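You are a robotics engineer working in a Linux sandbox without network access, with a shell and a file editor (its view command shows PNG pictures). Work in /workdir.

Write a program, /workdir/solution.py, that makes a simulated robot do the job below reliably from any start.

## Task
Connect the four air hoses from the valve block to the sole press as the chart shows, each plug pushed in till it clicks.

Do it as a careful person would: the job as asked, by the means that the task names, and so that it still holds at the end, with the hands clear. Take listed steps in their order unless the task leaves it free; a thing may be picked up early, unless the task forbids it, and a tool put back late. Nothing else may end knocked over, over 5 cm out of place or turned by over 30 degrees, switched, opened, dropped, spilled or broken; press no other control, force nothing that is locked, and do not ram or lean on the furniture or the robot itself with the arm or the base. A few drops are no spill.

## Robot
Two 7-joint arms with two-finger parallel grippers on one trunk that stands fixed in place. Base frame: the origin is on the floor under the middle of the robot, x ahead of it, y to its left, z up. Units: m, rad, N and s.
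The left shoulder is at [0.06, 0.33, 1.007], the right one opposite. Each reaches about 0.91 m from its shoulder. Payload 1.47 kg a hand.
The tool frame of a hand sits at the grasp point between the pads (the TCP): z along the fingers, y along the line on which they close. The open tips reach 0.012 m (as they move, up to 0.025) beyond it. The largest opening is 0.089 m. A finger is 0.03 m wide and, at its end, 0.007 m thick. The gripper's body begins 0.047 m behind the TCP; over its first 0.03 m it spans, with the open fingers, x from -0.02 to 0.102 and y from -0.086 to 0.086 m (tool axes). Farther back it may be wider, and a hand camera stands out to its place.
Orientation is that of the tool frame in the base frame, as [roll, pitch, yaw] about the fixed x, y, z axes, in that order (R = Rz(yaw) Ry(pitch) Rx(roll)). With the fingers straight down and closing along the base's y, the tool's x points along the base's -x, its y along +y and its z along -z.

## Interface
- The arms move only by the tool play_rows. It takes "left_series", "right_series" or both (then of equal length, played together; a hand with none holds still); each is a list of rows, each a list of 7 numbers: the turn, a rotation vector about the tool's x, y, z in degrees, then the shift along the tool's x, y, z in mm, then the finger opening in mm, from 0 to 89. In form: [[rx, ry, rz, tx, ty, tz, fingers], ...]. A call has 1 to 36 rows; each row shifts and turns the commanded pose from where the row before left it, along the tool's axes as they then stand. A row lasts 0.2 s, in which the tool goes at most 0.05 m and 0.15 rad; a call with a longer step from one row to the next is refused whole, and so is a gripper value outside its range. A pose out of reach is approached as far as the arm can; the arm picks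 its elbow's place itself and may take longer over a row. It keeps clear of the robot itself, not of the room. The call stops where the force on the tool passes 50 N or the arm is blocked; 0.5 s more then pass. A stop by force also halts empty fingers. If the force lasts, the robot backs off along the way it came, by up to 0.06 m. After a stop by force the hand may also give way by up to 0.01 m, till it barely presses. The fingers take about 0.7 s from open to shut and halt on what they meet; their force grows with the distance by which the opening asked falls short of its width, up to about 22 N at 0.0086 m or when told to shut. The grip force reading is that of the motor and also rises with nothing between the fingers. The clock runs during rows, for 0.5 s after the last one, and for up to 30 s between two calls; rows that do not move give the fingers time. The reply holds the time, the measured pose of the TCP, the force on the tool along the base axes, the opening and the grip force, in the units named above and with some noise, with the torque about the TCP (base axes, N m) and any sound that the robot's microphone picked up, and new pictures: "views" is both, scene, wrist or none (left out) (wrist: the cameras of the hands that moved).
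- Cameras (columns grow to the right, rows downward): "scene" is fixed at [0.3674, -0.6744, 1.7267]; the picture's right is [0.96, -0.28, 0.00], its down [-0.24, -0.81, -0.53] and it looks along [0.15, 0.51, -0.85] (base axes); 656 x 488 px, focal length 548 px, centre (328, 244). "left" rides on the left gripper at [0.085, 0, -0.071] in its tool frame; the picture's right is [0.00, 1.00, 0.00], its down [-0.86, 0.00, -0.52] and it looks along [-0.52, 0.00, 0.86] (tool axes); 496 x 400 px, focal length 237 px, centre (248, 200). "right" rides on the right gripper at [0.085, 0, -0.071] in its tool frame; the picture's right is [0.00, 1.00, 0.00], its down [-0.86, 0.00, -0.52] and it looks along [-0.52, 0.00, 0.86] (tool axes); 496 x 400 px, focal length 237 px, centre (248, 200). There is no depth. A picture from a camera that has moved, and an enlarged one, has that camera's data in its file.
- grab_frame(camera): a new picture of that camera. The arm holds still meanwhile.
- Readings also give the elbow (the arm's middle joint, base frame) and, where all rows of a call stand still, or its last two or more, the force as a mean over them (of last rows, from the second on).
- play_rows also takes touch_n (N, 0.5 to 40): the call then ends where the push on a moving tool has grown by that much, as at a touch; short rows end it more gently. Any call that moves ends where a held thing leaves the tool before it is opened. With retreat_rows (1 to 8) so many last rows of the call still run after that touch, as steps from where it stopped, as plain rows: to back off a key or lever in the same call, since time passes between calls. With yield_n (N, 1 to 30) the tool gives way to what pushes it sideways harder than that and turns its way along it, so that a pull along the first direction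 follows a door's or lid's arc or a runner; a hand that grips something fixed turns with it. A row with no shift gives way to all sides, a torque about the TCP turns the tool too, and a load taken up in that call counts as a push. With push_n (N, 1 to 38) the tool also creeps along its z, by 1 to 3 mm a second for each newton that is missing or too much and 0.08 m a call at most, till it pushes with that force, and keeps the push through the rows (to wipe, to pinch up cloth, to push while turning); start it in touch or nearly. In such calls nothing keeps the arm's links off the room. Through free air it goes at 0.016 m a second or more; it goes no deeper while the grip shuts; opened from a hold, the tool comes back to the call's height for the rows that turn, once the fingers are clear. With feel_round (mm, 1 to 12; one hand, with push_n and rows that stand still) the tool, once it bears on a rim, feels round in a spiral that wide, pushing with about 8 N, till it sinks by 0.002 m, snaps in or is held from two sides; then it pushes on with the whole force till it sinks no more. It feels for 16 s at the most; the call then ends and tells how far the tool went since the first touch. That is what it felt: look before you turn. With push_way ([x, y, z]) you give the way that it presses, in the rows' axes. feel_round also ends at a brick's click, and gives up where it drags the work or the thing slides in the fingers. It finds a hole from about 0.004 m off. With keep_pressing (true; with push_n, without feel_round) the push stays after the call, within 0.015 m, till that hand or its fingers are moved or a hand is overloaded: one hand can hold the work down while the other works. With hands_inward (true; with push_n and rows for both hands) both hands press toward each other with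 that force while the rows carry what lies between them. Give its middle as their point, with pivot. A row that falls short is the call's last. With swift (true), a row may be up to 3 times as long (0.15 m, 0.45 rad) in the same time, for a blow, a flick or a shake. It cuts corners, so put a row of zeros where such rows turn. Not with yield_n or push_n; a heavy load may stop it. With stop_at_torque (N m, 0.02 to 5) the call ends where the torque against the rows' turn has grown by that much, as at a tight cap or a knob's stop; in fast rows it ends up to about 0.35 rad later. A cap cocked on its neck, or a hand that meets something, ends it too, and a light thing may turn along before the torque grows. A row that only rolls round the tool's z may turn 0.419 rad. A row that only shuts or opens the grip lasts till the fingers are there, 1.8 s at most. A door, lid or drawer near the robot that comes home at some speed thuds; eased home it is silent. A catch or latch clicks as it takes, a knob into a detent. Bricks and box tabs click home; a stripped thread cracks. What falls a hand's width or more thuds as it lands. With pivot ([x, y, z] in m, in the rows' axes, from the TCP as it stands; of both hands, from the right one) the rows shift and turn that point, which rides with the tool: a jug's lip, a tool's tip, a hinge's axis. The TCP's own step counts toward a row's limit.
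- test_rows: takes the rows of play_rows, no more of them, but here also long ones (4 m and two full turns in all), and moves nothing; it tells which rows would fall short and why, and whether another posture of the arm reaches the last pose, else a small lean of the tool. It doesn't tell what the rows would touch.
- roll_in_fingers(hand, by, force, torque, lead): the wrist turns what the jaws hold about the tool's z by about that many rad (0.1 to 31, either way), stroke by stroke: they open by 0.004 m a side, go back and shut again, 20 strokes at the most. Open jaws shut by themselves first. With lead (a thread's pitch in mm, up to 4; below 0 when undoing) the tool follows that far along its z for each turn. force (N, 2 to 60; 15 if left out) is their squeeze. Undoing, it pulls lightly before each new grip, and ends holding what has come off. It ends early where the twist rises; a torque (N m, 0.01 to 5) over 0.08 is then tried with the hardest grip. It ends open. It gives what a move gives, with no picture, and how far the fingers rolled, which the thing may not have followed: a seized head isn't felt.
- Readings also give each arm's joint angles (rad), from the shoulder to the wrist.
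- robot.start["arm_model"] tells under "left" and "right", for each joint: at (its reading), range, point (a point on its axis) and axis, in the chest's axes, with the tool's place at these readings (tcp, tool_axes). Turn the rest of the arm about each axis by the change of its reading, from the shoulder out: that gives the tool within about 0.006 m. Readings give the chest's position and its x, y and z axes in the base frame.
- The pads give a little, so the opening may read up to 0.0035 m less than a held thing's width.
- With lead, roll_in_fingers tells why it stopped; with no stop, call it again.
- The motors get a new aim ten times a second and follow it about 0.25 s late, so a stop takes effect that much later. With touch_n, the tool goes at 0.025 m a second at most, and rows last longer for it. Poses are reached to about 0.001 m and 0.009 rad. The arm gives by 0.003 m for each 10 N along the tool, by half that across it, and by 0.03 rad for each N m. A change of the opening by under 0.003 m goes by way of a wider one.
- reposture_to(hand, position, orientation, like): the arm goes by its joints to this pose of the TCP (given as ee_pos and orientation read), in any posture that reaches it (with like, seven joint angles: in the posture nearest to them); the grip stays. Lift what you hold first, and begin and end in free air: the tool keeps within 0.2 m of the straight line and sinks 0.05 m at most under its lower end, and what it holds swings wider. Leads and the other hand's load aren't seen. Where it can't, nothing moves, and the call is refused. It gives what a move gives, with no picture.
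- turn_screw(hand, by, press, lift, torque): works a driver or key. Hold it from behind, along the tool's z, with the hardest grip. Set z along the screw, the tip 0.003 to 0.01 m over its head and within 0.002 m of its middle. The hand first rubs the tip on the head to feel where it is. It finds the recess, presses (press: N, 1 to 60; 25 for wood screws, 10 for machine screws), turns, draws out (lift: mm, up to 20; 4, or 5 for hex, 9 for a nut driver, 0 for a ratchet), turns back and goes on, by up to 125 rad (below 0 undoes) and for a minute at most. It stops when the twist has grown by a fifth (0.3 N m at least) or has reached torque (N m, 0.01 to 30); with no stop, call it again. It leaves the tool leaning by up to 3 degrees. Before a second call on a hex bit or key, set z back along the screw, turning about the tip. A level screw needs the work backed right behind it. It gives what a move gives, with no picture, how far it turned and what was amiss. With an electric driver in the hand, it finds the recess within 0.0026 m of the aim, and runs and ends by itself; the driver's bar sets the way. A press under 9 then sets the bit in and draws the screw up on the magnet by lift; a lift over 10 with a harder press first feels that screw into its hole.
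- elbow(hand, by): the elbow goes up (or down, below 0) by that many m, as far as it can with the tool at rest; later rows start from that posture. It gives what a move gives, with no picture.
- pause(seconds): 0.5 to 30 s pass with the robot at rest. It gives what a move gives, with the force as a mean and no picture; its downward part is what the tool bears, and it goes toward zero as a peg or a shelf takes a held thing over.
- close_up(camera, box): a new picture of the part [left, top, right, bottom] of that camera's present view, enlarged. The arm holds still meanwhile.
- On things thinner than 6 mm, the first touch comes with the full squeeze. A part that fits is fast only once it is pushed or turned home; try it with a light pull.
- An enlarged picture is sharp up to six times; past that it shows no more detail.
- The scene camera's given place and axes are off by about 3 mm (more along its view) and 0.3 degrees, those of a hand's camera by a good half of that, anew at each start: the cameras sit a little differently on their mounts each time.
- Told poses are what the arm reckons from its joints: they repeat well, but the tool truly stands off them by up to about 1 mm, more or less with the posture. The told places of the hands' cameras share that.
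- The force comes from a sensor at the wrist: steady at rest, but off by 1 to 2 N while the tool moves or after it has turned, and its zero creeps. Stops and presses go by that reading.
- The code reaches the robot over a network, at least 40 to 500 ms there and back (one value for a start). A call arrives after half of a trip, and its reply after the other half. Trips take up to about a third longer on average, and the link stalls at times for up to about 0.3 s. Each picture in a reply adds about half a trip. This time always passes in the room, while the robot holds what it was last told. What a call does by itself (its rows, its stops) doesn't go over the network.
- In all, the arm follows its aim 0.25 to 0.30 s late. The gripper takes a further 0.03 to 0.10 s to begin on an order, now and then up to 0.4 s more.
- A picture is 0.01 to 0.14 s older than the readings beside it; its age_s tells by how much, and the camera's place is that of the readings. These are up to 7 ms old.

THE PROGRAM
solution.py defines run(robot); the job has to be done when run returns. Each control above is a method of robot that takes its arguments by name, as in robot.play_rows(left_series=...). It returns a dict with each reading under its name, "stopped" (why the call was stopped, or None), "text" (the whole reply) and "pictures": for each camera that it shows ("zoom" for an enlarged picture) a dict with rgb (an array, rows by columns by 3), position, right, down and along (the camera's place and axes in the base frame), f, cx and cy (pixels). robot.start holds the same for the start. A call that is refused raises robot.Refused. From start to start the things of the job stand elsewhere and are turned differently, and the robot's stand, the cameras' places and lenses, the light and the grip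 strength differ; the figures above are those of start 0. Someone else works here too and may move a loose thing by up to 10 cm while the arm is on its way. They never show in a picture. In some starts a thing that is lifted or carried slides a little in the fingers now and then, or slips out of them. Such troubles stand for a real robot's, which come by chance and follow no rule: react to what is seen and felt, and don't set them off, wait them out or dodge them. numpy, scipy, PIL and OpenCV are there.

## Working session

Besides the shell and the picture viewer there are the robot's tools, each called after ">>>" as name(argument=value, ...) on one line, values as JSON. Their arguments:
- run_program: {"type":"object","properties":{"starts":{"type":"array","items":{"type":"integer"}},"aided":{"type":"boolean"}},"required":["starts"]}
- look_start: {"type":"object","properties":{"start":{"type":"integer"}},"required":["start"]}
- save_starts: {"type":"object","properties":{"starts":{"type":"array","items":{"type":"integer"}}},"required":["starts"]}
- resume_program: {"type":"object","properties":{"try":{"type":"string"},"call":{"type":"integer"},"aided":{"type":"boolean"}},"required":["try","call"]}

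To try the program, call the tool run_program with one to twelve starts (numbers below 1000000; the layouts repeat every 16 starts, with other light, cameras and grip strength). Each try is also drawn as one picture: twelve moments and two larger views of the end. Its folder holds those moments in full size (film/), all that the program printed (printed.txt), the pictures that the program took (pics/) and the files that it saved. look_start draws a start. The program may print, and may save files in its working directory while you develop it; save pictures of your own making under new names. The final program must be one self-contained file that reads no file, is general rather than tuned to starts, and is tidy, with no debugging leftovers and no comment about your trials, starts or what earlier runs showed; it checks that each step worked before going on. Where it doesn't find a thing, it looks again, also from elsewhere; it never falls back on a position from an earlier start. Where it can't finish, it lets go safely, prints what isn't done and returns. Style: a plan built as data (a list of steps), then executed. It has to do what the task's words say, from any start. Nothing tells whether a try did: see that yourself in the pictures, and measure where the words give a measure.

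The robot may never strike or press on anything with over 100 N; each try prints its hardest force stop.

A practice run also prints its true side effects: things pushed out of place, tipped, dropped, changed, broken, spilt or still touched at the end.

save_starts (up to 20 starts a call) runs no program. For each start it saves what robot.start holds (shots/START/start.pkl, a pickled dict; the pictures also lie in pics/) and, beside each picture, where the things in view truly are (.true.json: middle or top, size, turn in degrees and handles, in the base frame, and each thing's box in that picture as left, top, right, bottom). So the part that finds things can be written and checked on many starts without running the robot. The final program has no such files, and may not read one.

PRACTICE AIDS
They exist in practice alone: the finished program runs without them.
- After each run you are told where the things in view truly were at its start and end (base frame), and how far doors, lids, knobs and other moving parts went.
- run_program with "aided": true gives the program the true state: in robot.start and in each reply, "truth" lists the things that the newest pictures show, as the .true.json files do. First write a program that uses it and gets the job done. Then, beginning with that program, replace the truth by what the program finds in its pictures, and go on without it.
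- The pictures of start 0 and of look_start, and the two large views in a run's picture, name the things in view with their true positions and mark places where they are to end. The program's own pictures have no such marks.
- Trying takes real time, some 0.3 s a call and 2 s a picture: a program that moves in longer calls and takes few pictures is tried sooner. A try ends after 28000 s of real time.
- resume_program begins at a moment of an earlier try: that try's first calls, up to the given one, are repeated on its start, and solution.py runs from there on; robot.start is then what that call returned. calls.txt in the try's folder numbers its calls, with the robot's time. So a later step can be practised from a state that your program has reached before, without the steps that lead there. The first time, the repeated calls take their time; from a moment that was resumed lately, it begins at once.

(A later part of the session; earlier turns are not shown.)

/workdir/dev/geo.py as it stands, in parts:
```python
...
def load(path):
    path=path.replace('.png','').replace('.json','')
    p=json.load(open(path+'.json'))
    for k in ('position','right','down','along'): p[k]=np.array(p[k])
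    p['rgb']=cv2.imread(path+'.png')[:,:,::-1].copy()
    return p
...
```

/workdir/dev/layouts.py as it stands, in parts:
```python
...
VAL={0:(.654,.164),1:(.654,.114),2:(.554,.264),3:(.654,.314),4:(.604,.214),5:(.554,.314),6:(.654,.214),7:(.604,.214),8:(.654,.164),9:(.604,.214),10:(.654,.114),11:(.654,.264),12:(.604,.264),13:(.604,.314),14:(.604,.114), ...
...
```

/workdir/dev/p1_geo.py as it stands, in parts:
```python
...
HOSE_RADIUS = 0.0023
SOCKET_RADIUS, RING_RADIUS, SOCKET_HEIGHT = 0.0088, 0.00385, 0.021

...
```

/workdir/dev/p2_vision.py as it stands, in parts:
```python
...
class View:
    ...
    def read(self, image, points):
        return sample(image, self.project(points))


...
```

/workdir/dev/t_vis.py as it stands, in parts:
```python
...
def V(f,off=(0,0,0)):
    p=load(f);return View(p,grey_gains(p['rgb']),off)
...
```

```bash
cd /workdir/dev; cat t_fit.py t_vis.py show.py t_plan.py layouts.py e1.py t_fing.py; head -c 1500 s0.py
```

```text
import sys; sys.path.insert(0,'dev')
from t_vis import *
np.set_printoptions(precision=1,suppress=True,linewidth=200)
P=pics('012');log=pickle.load(open('runs/012_start0/log.pkl','rb'))
OFF={'l':np.array([-.0002,-.0005,.0042]),'r':np.array([.001,-.0008,-.0017])}
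G={h[0]:grey_gains(load('runs/012_start0/pics/000_'+h)['rgb']) for h in HANDS}
TR=np.array([(.654,.239,.7965),(.654,.189,.7965),(.654,.139,.7965),(.654,.089,.7965),(.8,-.19,.8125),(.62,-.19,.8125),(.71,-.017,.8125),(.714,-.333,.8125)])
S=[];fs=fit_shape
import t_vis
def f2(*a): r=fs(*a);S.append(r[1]);return r
t_vis.fit_shape=f2
ims=[]
for e in log:
    if e[0] not in('plug','socket'): continue
    p=load(P[e[1]]);h='l' if length(p['position']-e[4])<1e-4 else 'r';v=View(p,G[h],OFF[h]);S.clear()
    if e[0]=='socket':
        t=TR[length(TR-e[3][0]).argmin()];k,s=fs([v],'brass',socket_outline,Pose(t+(.001,-.001,.001),np.eye(3)),(.003,)*3+(1e-4,)*3,(.003,.002,.001))
        d=(k.place-t)*1000;r=unit(t-v.eye);print(e[1],h,'socket',d,'depth %.1f'%(d@r),'%.2f'%s)
        if str(e[1]) in sys.argv: ims.append(draw(v,k,socket_outline,1.5))
    else:
        held=e[8].get('held',False);g=Pose(*e[2]);g=Pose(g.place+v.eye-e[4],g.axes);t=time.time();q=fit_plug(v,e[6],g,held)
        if q is None: print(e[1],'none',max(S));continue
        A=v.axes@CAMERA_AXES.T;A=axes_from(A[:,2],A[:,0]);T=Pose(p['position']-A@CAMERA_PLACE,A);H=compose(inverse(T),q)
        dep=(H.place-(-.015,0,.0248))@axes_from(H.axes[:,2],-UP)[:,0]
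        print(e[1],h,e[6],'held depth %.1f lean %.1f'%(dep*1000,np.degrees(np.arctan2(H.axes[0,2],H.axes[2,2]))) if held else 'z %.1f'%(q.place[2]*1000-747),placed(H,TIP*UP)*1000 if held else '','%.2f'%max(S),len(S))
        if str(e[1]) in sys.argv: ims.append(draw(v,q,lambda x:plug_outline(x,held),1.5))
if ims:
    ims+=[ims[0]*0]*(-len(ims)%3);cv2.imwrite('/tmp/m.png',np.vstack([np.hstack(ims[i:i+3]) for i in range(0,len(ims),3)]))
import sys,glob,pickle,json,time
exec(open('dev/p1_geo.py').read()+open('dev/p2_vision.py').read())
sys.path.insert(0,'dev'); from geo import load
def V(f,off=(0,0,0)):
    p=load(f);return View(p,grey_gains(p['rgb']),off)
def draw(v,pose,outline,scale=2,gamma=.6):
    im=cv2.resize((255*np.clip(v.rgb[:,:,::-1]/255.,0,1)**gamma).astype(np.uint8),None,fx=scale,fy=scale,interpolation=cv2.INTER_CUBIC)
    e=outline(placed(inverse(pose),v.eye))
    for (u,w),t in zip((v.project(placed(pose,e.points))+.5)*scale-.5,e.tinted): cv2.circle(im,(int(round(u)),int(round(w))),1,(255,0,255) if t else (0,255,255),-1)
    return im
def pics(run):
    import os
    run=run if os.path.isdir(run) else glob.glob('/workdir/runs/%s*'%run)[0]
    fs=[f for f in sorted(glob.glob(run+'/pics/*.png'),key=lambda f:int(os.path.basename(f).split('_')[0])) if not os.path.basename(f).startswith('000')]
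    ns=[int(l.split()[0]) for l in open(run+'/calls.txt') if 'grab_frame' in l or 'close_up' in l]
    if len(fs)!=len(ns): print('mismatch',len(fs),len(ns))
    return dict(zip(ns,fs))
if __name__=='__main__':
  for s in list(range(32))+[48,64]:
    out=[]
    for c in('scene','left','right'):
        v=V(f'shots/{s}/pics/000_{c}');r=[spot_fixture(v,F,.74) for F in(VALVE_BLOCK,SOLE_PRESS)];ch=read_chart(v)
        out.append(' '.join('-' if x is None else '%.3f,%.3f'%tuple(x.place[:2]) for x in r)+' '+('-' if ch is None else ''.join(a+b[0]+c[0] for a,b,c in ch)))
    print(s,' | '.join(out))
  P='runs/008_start0/pics/'
  L=[V(P+n) for n in('000_left','002_left','015_left')];R=[V(P+n) for n in('000_right','005_right','007_right')]
  ol,orr=mount_offset(L),mount_offset(R);print(ol,orr,mount_offset(L[2:]),mount_offset(R[2:]))
  print(read_chart(V(P+'018_left')),read_chart(V(P+'019_zoom')))
  for n,o,F in(('016_zoom',ol,VALVE_BLOCK),('015_left',ol,VALVE_BLOCK),('008_zoom',orr,SOLE_PRESS),('007_right',orr,SOLE_PRESS)):
    v=V(P+n,o);r=spot_fixture(V(P+'000_scene'),F,.74);m=measure_fixture(v,F,r);print(n,m.place,heading(m.axes[:,0]),[socket_mouth(v,p,.018)[1].round(2) for p in placed(m,list(F['ports'].values()))])
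  for n,o in(('002_left',ol),('005_right',orr)):
    v=V(P+n,o)
    for c in COLOURS: print(n,c,[(p.place.round(3).tolist(),int(np.degrees(heading(p.axes[:,2])))) for p in spot_plugs(v,c,.747)])
"""show.py RUN [from [to]] [cols=4] : montage of the run's pictures with fits"""
import sys,glob,pickle,os
sys.path.insert(0,'/workdir/dev')
from t_vis import *
run=glob.glob('/workdir/runs/%s*'%sys.argv[1])[0]
opt=dict(a.split('=') for a in sys.argv[2:] if '=' in a);sel=[a for a in sys.argv[2:] if '=' not in a]
want=set()
for a in sel:
    lo,_,hi=a.partition('-');want|=set(range(int(lo),int(hi or lo)+1))
log=[p for p in glob.glob(run+'/**/log.pkl',recursive=True)];log=pickle.load(open(log[0],'rb')) if log else []
ims=[]
for n,f in pics(run).items():
    if want and n not in want or 'scene' in f: continue
    v=V(f);im=(255*np.clip(cv2.imread(f)/255.,0,1)**float(opt.get('g',.75))).astype(np.uint8)
    for e in log:
        if e[0] in('plug','socket') and e[1]==n and e[3] is not None and opt.get('fit','1')=='1':
            v.eye,v.axes=e[4],e[5];p=Pose(*e[3]);E=(socket_outline if e[0]=='socket' else lambda x:plug_outline(x,bool(e[8].get('held'))))(placed(inverse(p),v.eye))
            for (u,w),t in zip(v.project(placed(p,E.points)),E.tinted): cv2.circle(im,(int(round(u)),int(round(w))),1,(255,0,255) if t else (255,255,0),-1)
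    cv2.putText(im,str(n),(4,22),0,.8,(0,0,0),4);cv2.putText(im,str(n),(4,22),0,.8,(0,255,255),2)
    ims.append(cv2.resize(im,(496,400)))
c=int(opt.get('cols',4));ims+=[ims[0]*0]*(-len(ims)%c)
m=np.vstack([np.hstack(ims[i:i+c]) for i in range(0,len(ims),c)]);s=float(opt.get('s',.8))
cv2.imwrite('/tmp/m.png',cv2.resize(m,None,fx=s,fy=s,interpolation=cv2.INTER_AREA))
import sys,pickle,time,types
exec(''.join(open(f'dev/{n}.py').read() for n in('p1_geo','p2_vision','p3_arm','p4_cell')))
sys.path.insert(0,'dev'); from layouts import *
np.set_printoptions(precision=2,suppress=True,linewidth=170)
robot=types.SimpleNamespace(start=pickle.load(open('shots/0/start.pkl','rb')))
arms=[Arm(robot,h) for h in HANDS]
for s in map(int,sys.argv[1:]):
    L=layout(s);v=np.r_[VAL[s],.74];b=Bench(Pose(v,np.eye(3)),Pose(v+(.056,-.354,0),np.eye(3)))
    for col,V,P in(('yellow','4','OUTER'),('blue','3','TOE'),('red','2','HEEL'),('green','1','INNER')):
        A,B=[Pose(c,axes_from(a,UP)) for c,a in L[col][0]]
        seq=[(A,V),(B,P)]
        if length(B.place-b.ports[V])>length(A.place-b.ports[P]): seq.reverse()
        tail=seq[1][0].place
        for plug,port in seq:
            t=time.time();r=b.best_routes(arms,plug,port,tail)
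            print(s,col,port,plug.place,int(np.degrees(heading(plug.axes[:,2]))),'%.1fs'%(time.time()-t),[(x.arm.name[0],round(float(x.cost),1),round(np.degrees(x.lean)),round(np.degrees(x.side))) for x in r[:4]],r[0].joints if r else 'NONE')
            b.plugged[port]=col;tail=b.ports[port]
import json,numpy as np
VAL={0:(.654,.164),1:(.654,.114),2:(.554,.264),3:(.654,.314),4:(.604,.214),5:(.554,.314),6:(.654,.214),7:(.604,.214),8:(.654,.164),9:(.604,.214),10:(.654,.114),11:(.654,.264),12:(.604,.264),13:(.604,.314),14:(.604,.114),15:(.604,.164)}
def layout(s):
    T={}
    for c in('scene','left','right'):
        t=json.load(open(f'/workdir/shots/{s}/pics/000_{c}.true.json'));t=t if isinstance(t,list) else t['things']
        for x in t: T[(x['name'],tuple(x['centre']))]=x
    out={}
    for col in('green','red','blue','yellow'):
        h=[x for x in T.values() if x['name']==col+' air hose'][0];E=np.array(h['corners'])
        ps=[]
        for x in T.values():
            if x['name']==col+' hose plug':
                c=np.array(x['centre']);e=E[:2][np.argmin(np.linalg.norm(E[:2]-c,axis=1))];a=c-e;a/=np.linalg.norm(a);ps.append((c-.0045*a,a))
        out[col]=(sorted(ps,key=lambda p:-p[0][1]),h)
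    return out
if __name__=='__main__':
    print(layout(0)['green'][1])
    for s in range(16):
        L=layout(s);v=np.array(VAL[s]);p=v+(.056,-.354);row=[]
        for col,vy,pp in(('yellow',-.075,(-.09,0)),('blue',-.025,(0,-.143)),('red',.025,(0,.173)),('green',.075,(.09,0))):
            (A,_),(B,_)=L[col][0];A=A[:2];B=B[:2];d=np.linalg.norm(A-B);V=v+(0,vy);P=p+pp;n=np.linalg.norm
            row.append('%s AV%4d BP%4d AP%4d BV%4d'%(col[0],*[100*(x-d) for x in(n(B-V),n(A-P),n(B-P),n(A-V))]))
        print('%2d'%s,' | '.join(row))

def run(robot):
    s0=pickle.loads(S0)
    robot=_Link(robot); robot.start=dict(robot.start,arm_model=s0['arm_model'],pictures={h:dict(rgb=np.full((400,496,3),128),f=237,cx=248,cy=200) for h in HANDS})
    arm=Arm(robot,'left');arm.opening=0
    base=Pose(np.array([.6388,.2538,.819]),arm.pose.axes);h=unit([-1,1,0]);k=np.cross(UP,h)
    for d,o in [(h,x) for x in(0,1,-1,1.5,-1.5,2,-2,2.5,-2.5,3,-3)]+[(k,x) for x in(1,-1,2,-2,3,-3)]:
        arm.settle(shifted(base,.012*UP+d*o/1000));arm.move(arm.aim,still=2);free=arm.force
        e=(arm.pose.place-base.place)*1000;print('offset h %.1f k %.1f'%(e@h,e@k))
        by=-.004*UP
        for i in range(4):
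            arm.move(shifted(arm.aim,by),step=.0025,still=2);load=arm.force-free;e=(arm.pose.place-base.place)*1000
            print('     short %.1f h %.1f k %.1f  load h %.1f k %.1f z %.1f'%(e[2],e@h,e@k,load@h,load@k,load[2]))
            if e[2]<7 or load[2]>5.5: break
            by=np.r_[np.clip(0.00035*load[:2],-.001,.001),-.001]
        arm.move(shifted(arm.aim,(base.place[2]+.013-arm.aim.place[2])*UP),step=.004)
        if o in(-2,-3): print([(t['centre'],t['tilt']) for t in robot.grab_frame(camera='scene')['truth'] if t['name']=='green hose plug'])
import sys,glob; sys.path.insert(0,'dev')
from geo import *
def tips(g):
    out=[]
    for side,u0 in((-1,115),(1,321)):
        c=cv2.resize(g[220:290,u0:u0+60].astype(np.float32),None,fx=8,fy=8,interpolation=cv2.INTER_CUBIC)
        lo=np.median(c[-40:,:][:,100:-100]); 
        m=(c<lo+35).astype(np.uint8)
        n,l=cv2.connectedComponents(m); k=np.bincount(l[-1][l[-1]>0]).argmax(); m=l==k
        top=np.argmax(m.sum(1)>48)
        rows=np.arange(top+24,min(top+140,559))
        e=np.argmax(m[rows],1) if side<0 else 479-np.argmax(m[rows,::-1],1)
        f=np.polyfit(rows,e,1); res=np.std(e-np.polyval(f,rows))
        out.append((u0+(np.polyval(f,top)+.5)/8-.5,220+(top+.5)/8-.5,res,f[0]))
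    return np.array(out)
A=[]
for f in sorted(glob.glob('shots/*/pics/000_[lr]*.png'))+glob.glob('runs/008*/pics/*t.png'):
    p=load(f)
    try: t=tips(p['rgb'].max(2))
    except Exception as e: continue
    if t[:,2].max()<1.5 and abs(t[0,1]-t[1,1])<2 and abs(abs(t[:,3])-.7).max()<.15:
        print(f,t[:,:2].ravel().round(1),(t[1,0]-t[0,0]).round(1),t[:,3].round(2))
        if 'shots' in f:A.append([t[:,0].mean(),t[:,1].mean(),t[1,0]-t[0,0]])
print(len(A),np.mean(A,0),np.std(A,0))

S0=b'\x80\x04\x95\xbc\x06\x00\x00\x00\x00\x00\x00}\x94\x8c\tarm_model\x94}\x94(\x8c\x04left\x94}\x94(\x8c\x02at\x94]\x94(G?\xea\x9eD\xfa\x05\x14<G\xbf\xccd\xec\xe9\xa2\xc6iG\xbf\xc5D\xbb\x1a\xf3\xa1MG?\xfa\xbev\xc8\xb49XG\xbf\xa2\x7f\xa1\xa0\xcf\x18\x01G?\xfb\x06\xad-\xcb\x14fG\xc0\x03\xd2\x9d\xc7%\xc3\xdfe\x8c\x05range\x94]\x94(]\x94(G\xc0\x08oD\x91)\x88\x90G@\x08oD\x91)\x88\x90e]\x94(G\xc0\x002V\xff\xc1\x15\xdfG@\x00y\xd5\xe4\xa3\x83\'e]\x94(G\xc0\x08oD\x91)\x88\x90G@\x08oD\x91)\x88\x90e]\x94(G\xbf\xaa\xce\xee\x0f<\xb3\xe5G@\tE\xbc\x01\xa3n/e]\x94(G\xc0\x08oD\x91)\x88\x90G@\x08oD\x91)\x88\x90e]\x94(G\xbf\xfa\x87i\xec,\xe4eG@\x08\xda\x80If{_e]\x94(G\xc0\x08oD\x91)\x88\x90G@\x08oD\x91)\x88\x90ee\x8c\x05point\x94]\x94(]\x94(G?\xae\xb8Q\xeb\x85\x1e\xb8G?\xd5\x1e\xb8Q\xeb\x85\x1fG\x00\x00\x00\x00\x00\x00\x00\x00e]\x94(G?\xae\xb8Q\xeb\x85\x1e\xb8G?\xd5\x1e\xb8Q\xeb\x85\x1fG\x00\x00\x00\x00\x00\x00\x00\x00e]\x94(G?\x90\xff\x97$tS\x8fG?\xd8*\x990\xbe\r\xedG?\xd2J\x8c\x15L\x98_e]\x94(G?\xad/\x1a\x9f\xbev\xc9G?\xd6&\x80\x9dIQ\x83G?\xd3\x05S&\x17\xc1\xbee]\x94(G?\xd4m\xc5\xd68\x86YG?\xc2n\x97\x8dO\xdf;G?\xda\x85\x87\x93\xdd\x97\xf6e]\x94(G?\xd4m\xc5\xd68\x86YG?\xc2n\x97\x8dO\xdf;G?\xda\x85\x87\x93\xdd\x97\xf6e]\x94(G?\xd8?\xe5\xc9\x1d\x14\xe4G?\xb8\xdb\x8b\xacq\x0c\xb3G?\xd4PH\x16\xf0\x06\x8eee\x8c\x04axis\x94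]\x94(]\x94(G\x00\x00\x00\x00\x00\x00\x00\x00G\x00\x00\x00\x00\x00\x00\x00\x00G\xbf\xf0\x00\x00\x00\x00\x00\x00e]\x94(G?\xe7\xa6\xb5\x0b\x0f\'\xbbG?\xe5\x8e!\x96R\xbd<G\x00\x00\
```

```bash
cd /workdir; export OMP_NUM_THREADS=1; python dev/show.py 012 2 4 6 9 29 35 39 41 119 121 231 233 302 304 158 160 cols=4 s=.9
```

```text
(no output)
```

View /tmp/m.png

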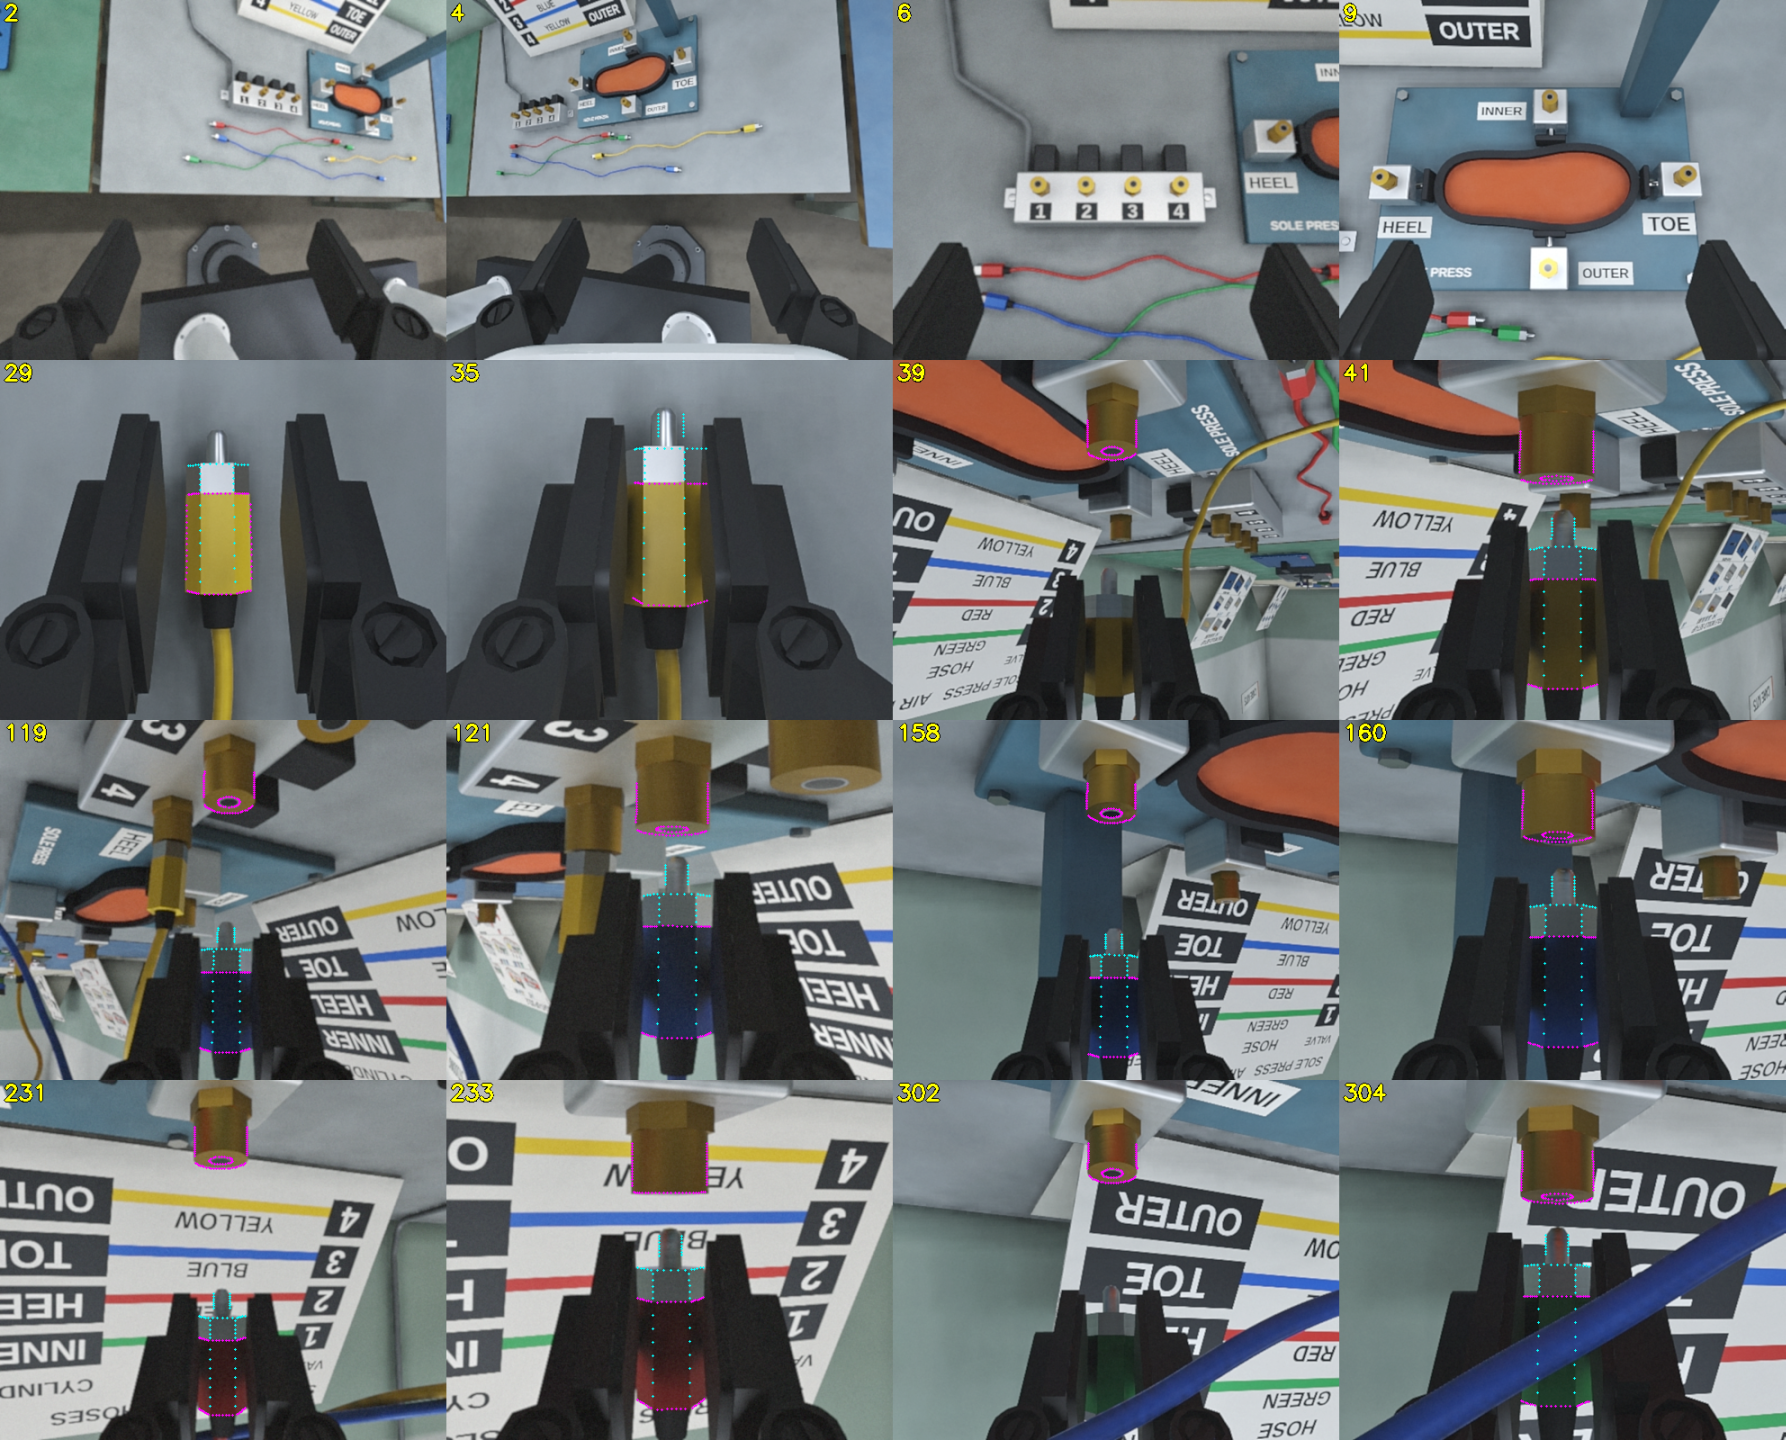

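```bash
cd /workdir; export OMP_NUM_THREADS=1; sed -i 's/SOCKET_RADIUS, RING_RADIUS, SOCKET_HEIGHT = 0.0088, 0.00385, 0.021/SOCKET_RADIUS, RING_RADIUS, SOCKET_HEIGHT = 0.009, 0.004, 0.021/' dev/p1_geo.py; python dev/t_fit.py; python - <<'E'
import json
t=json.load(open('/workdir/shots/0/pics/000_scene.true.json'));t=t if isinstance(t,list) else t['things']
for x in t: print(x)
E
```

```text
27 r yellow z 2.8  0.97 1
29 r yellow z 1.1  0.97 1
35 r yellow held depth 6.5 lean 42.9 [ 6.8 -0.1 38.7] 0.96 1
39 r yellow held depth 6.1 lean 46.3 [ 7.5  0.1 38. ] 0.98 1
39 r socket [-0.3 -0.1  0.1] depth -0.3 0.79
41 r yellow held depth 6.0 lean 45.8 [ 7.3  0.1 38.1] 0.96 1
41 r socket [-0.6 -0.6  0.2] depth -0.8 0.52
63 r yellow z 2.6  0.98 1
65 r yellow z 1.3  0.97 1
71 r yellow held depth 6.9 lean 51.9 [ 9.4  0.  35.2] 0.94 1
75 r yellow held depth 6.3 lean 52.7 [ 9.2 -0.2 35.3] 0.91 1
75 r socket [ 0.8  0.3 -0.4] depth 0.7 0.87
77 r yellow held depth 6.1 lean 52.2 [ 8.9 -0.1 35.6] 0.89 1
77 r socket [ 0.5  0.5 -0.2] depth 0.3 0.81
107 l blue z 2.7  0.97 1
109 l blue z 2.1  0.97 1
115 l blue held depth 4.3 lean 44.7 [ 7.2 -0.  41.1] 0.95 1
119 l blue held depth 3.6 lean 45.2 [ 6.8 -0.  41.4] 0.94 1
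119 l socket [ 0.2 -0.8 -0. ] depth 0.7 0.87
121 l blue held depth 3.6 lean 45.1 [ 6.8 -0.  41.5] 0.95 1
121 l socket [-0.5  0.7  0.5] depth -1.0 0.67
146 r blue z 1.1  0.98 1
148 r blue z 0.9  0.99 1
154 r blue held depth 6.6 lean 44.8 [ 7.4 -0.1 37.9] 0.96 1
158 r blue held depth 6.4 lean 45.2 [ 7.3  0.2 37.9] 0.93 1
158 r socket [-0.5 -0.2  0. ] depth -0.5 0.91
160 r blue held depth 6.5 lean 45.5 [ 7.4  0.  37.8] 0.95 1
160 r socket [-1.  -0.6  0.3] depth -1.2 0.62
184 l red z 2.3  0.96 1
186 l red z 1.9  0.96 1
192 l red held depth 4.8 lean 44.9 [ 7.  -0.1 40.1] 0.94 1
196 l red held depth 3.8 lean 45.4 [ 6.5 -0.2 40.6] 0.94 1
196 l socket [ 1.4 -1.6 -0.4] depth 2.0 0.86
198 l red held depth 4.0 lean 45.5 [ 6.7 -0.2 40.4] 0.96 1
198 l socket [-0.8  1.2  0.8] depth -1.6 0.68
219 l red z 5.9  0.98 1
221 l red z 5.7  0.96 1
227 l red held depth 4.3 lean 53.4 [ 8.1 -0.2 36.6] 0.93 1
231 l red held depth 3.3 lean 54.4 [ 7.7 -0.1 36.9] 0.92 1
231 l socket [ 1.8  0.2 -1. ] depth 2.0 0.94
233 l red held depth 3.6 lean 54.0 [ 7.7 -0.1 36.9] 0.90 1
233 l socket [ 0.4 -0.2 -0.1] depth 0.3 0.82
252 l green z 1.9  0.97 1
254 l green z 1.8  0.96 1
260 l green held depth 4.3 lean 45.9 [ 7.3 -0.3 40.4] 0.93 1
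264 l green held depth 3.7 lean 46.4 [ 6.9 -0.1 40.6] 0.94 1
264 l socket [ 0.8 -0.7 -0.1] depth 1.0 0.90
266 l green held depth 3.7 lean 45.7 [ 6.7 -0.2 40.8] 0.95 1
266 l socket [ 0.5 -0.4  0.5] depth 0.5 0.66
289 r green z 0.2  0.98 1
291 r green z 0.9  0.98 1
298 r green held depth 6.4 lean 44.6 [ 6.5  0.2 37.5] 0.96 1
302 r green held depth 5.2 lean 52.4 [ 8.8 -5.  36.3] 0.47 27
302 r socket [ 0.9  0.2 -0.5] depth 1.0 0.92
304 r green held depth 6.2 lean 45.1 [ 6.5  0.1 37.5] 0.76 27
304 r socket [-1.1 -0.5  0.5] depth -1.3 0.61
{'name': 'green air hose', 'centre': [0.513, 0.108, 0.743], 'corners': [[0.552, -0.129, 0.747], [0.472, 0.342, 0.747], [0.472, 0.342, 0.747], [0.552, -0.129, 0.747]], 'top_z': 0.747, 'box': [253, 108, 341, 255]}
{'name': 'green hose plug', 'centre': [0.475, 0.364, 0.747], 'size': [0.014, 0.016, 0.048], 'yaw': -6.0, 'tilt': 90, 'foot_top_z': [0.74, 0.754], 'box': [250, 95, 257, 109]}
{'name': 'green hose plug', 'centre': [0.55, -0.151, 0.747], 'size': [0.014, 0.016, 0.048], 'yaw': -8.0, 'tilt': 90, 'foot_top_z': [0.74, 0.754], 'box': [337, 254, 348, 275]}
{'name': 'red air hose', 'centre': [0.566, 0.103, 0.743], 'corners': [[0.565, -0.074, 0.747], [0.566, 0.278, 0.747], [0.566, 0.278, 0.747], [0.565, -0.074, 0.747]], 'top_z': 0.747, 'box': [297, 118, 339, 232]}
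{'name': 'red hose plug', 'centre': [0.566, 0.3, 0.747], 'size': [0.014, 0.016, 0.048], 'yaw': -139.0, 'tilt': 90, 'foot_top_z': [0.74, 0.754], 'box': [290, 105, 299, 120]}
{'name': 'red hose plug', 'centre': [0.565, -0.095, 0.747], 'size': [0.014, 0.016, 0.048], 'yaw': -127.0, 'tilt': 90, 'foot_top_z': [0.74, 0.754], 'box': [336, 231, 347, 251]}
{'name': 'blue air hose', 'centre': [0.48, 0.001, 0.743], 'corners': [[0.53, 0.272, 0.747], [0.53, 0.272, 0.747], [0.458, -0.272, 0.747], [0.458, -0.272, 0.747]], 'top_z': 0.747, 'box': [281, 123, 317, 328]}
{'name': 'blue hose plug', 'centre': [0.534, 0.293, 0.747], 'size': [0.014, 0.016, 0.048], 'yaw': 176.0, 'tilt': 90, 'foot_top_z': [0.74, 0.754], 'box': [279, 110, 286, 125]}
{'name': 'blue hose plug', 'centre': [0.456, -0.293, 0.747], 'size': [0.014, 0.016, 0.048], 'yaw': 148.0, 'tilt': 90, 'foot_top_z': [0.74, 0.754], 'box': [312, 327, 323, 351]}
{'name': 'yellow air hose', 'centre': [0.523, -0.271, 0.743], 'corners': [[0.537, -0.457, 0.747], [0.507, -0.086, 0.747], [0.507, -0.086, 0.747], [0.537, -0.457, 0.747]], 'top_z': 0.747, 'box': [314, 245, 387, 409]}
{'name': 'yellow hose plug', 'centre': [0.506, -0.064, 0.747], 'size': [0.014, 0.016, 0.048], 'yaw': -132.0, 'tilt': 90, 'foot_top_z': [0.74, 0.754], 'box': [305, 227, 317, 246]}
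{'name': 'yellow hose plug', 'centre': [0.539, -0.479, 0.747], 'size': [0.014, 0.016, 0.048], 'yaw': -146.0, 'tilt': 90, 'foot_top_z': [0.74, 0.754], 'box': [385, 408, 400, 435]}
```

```bash
cd /workdir; export OMP_NUM_THREADS=1; python - <<'E'
import sys; sys.path.insert(0,'dev')
from t_vis import *
from layouts import VAL
ims=[]
for s in range(16):
    v=V(f'shots/{s}/pics/000_scene');c=np.r_[VAL[s],.747]
    r,q=np.mgrid[0:300,0:620]*.0017
    P=c+np.dstack([.2-r,.32-q,0*r])
    im=np.clip(v.read(v.rgb,P),0,255).astype(np.uint8)[:,:,::-1].copy();cv2.putText(im,str(s),(4,22),0,.8,(0,255,255),2);ims.append(im)
ims+=[ims[0]*0]*2
cv2.imwrite('/tmp/m.png',np.vstack([np.hstack(ims[i:i+3]) for i in range(0,18,3)]))
E
```

```text
(no output)
```

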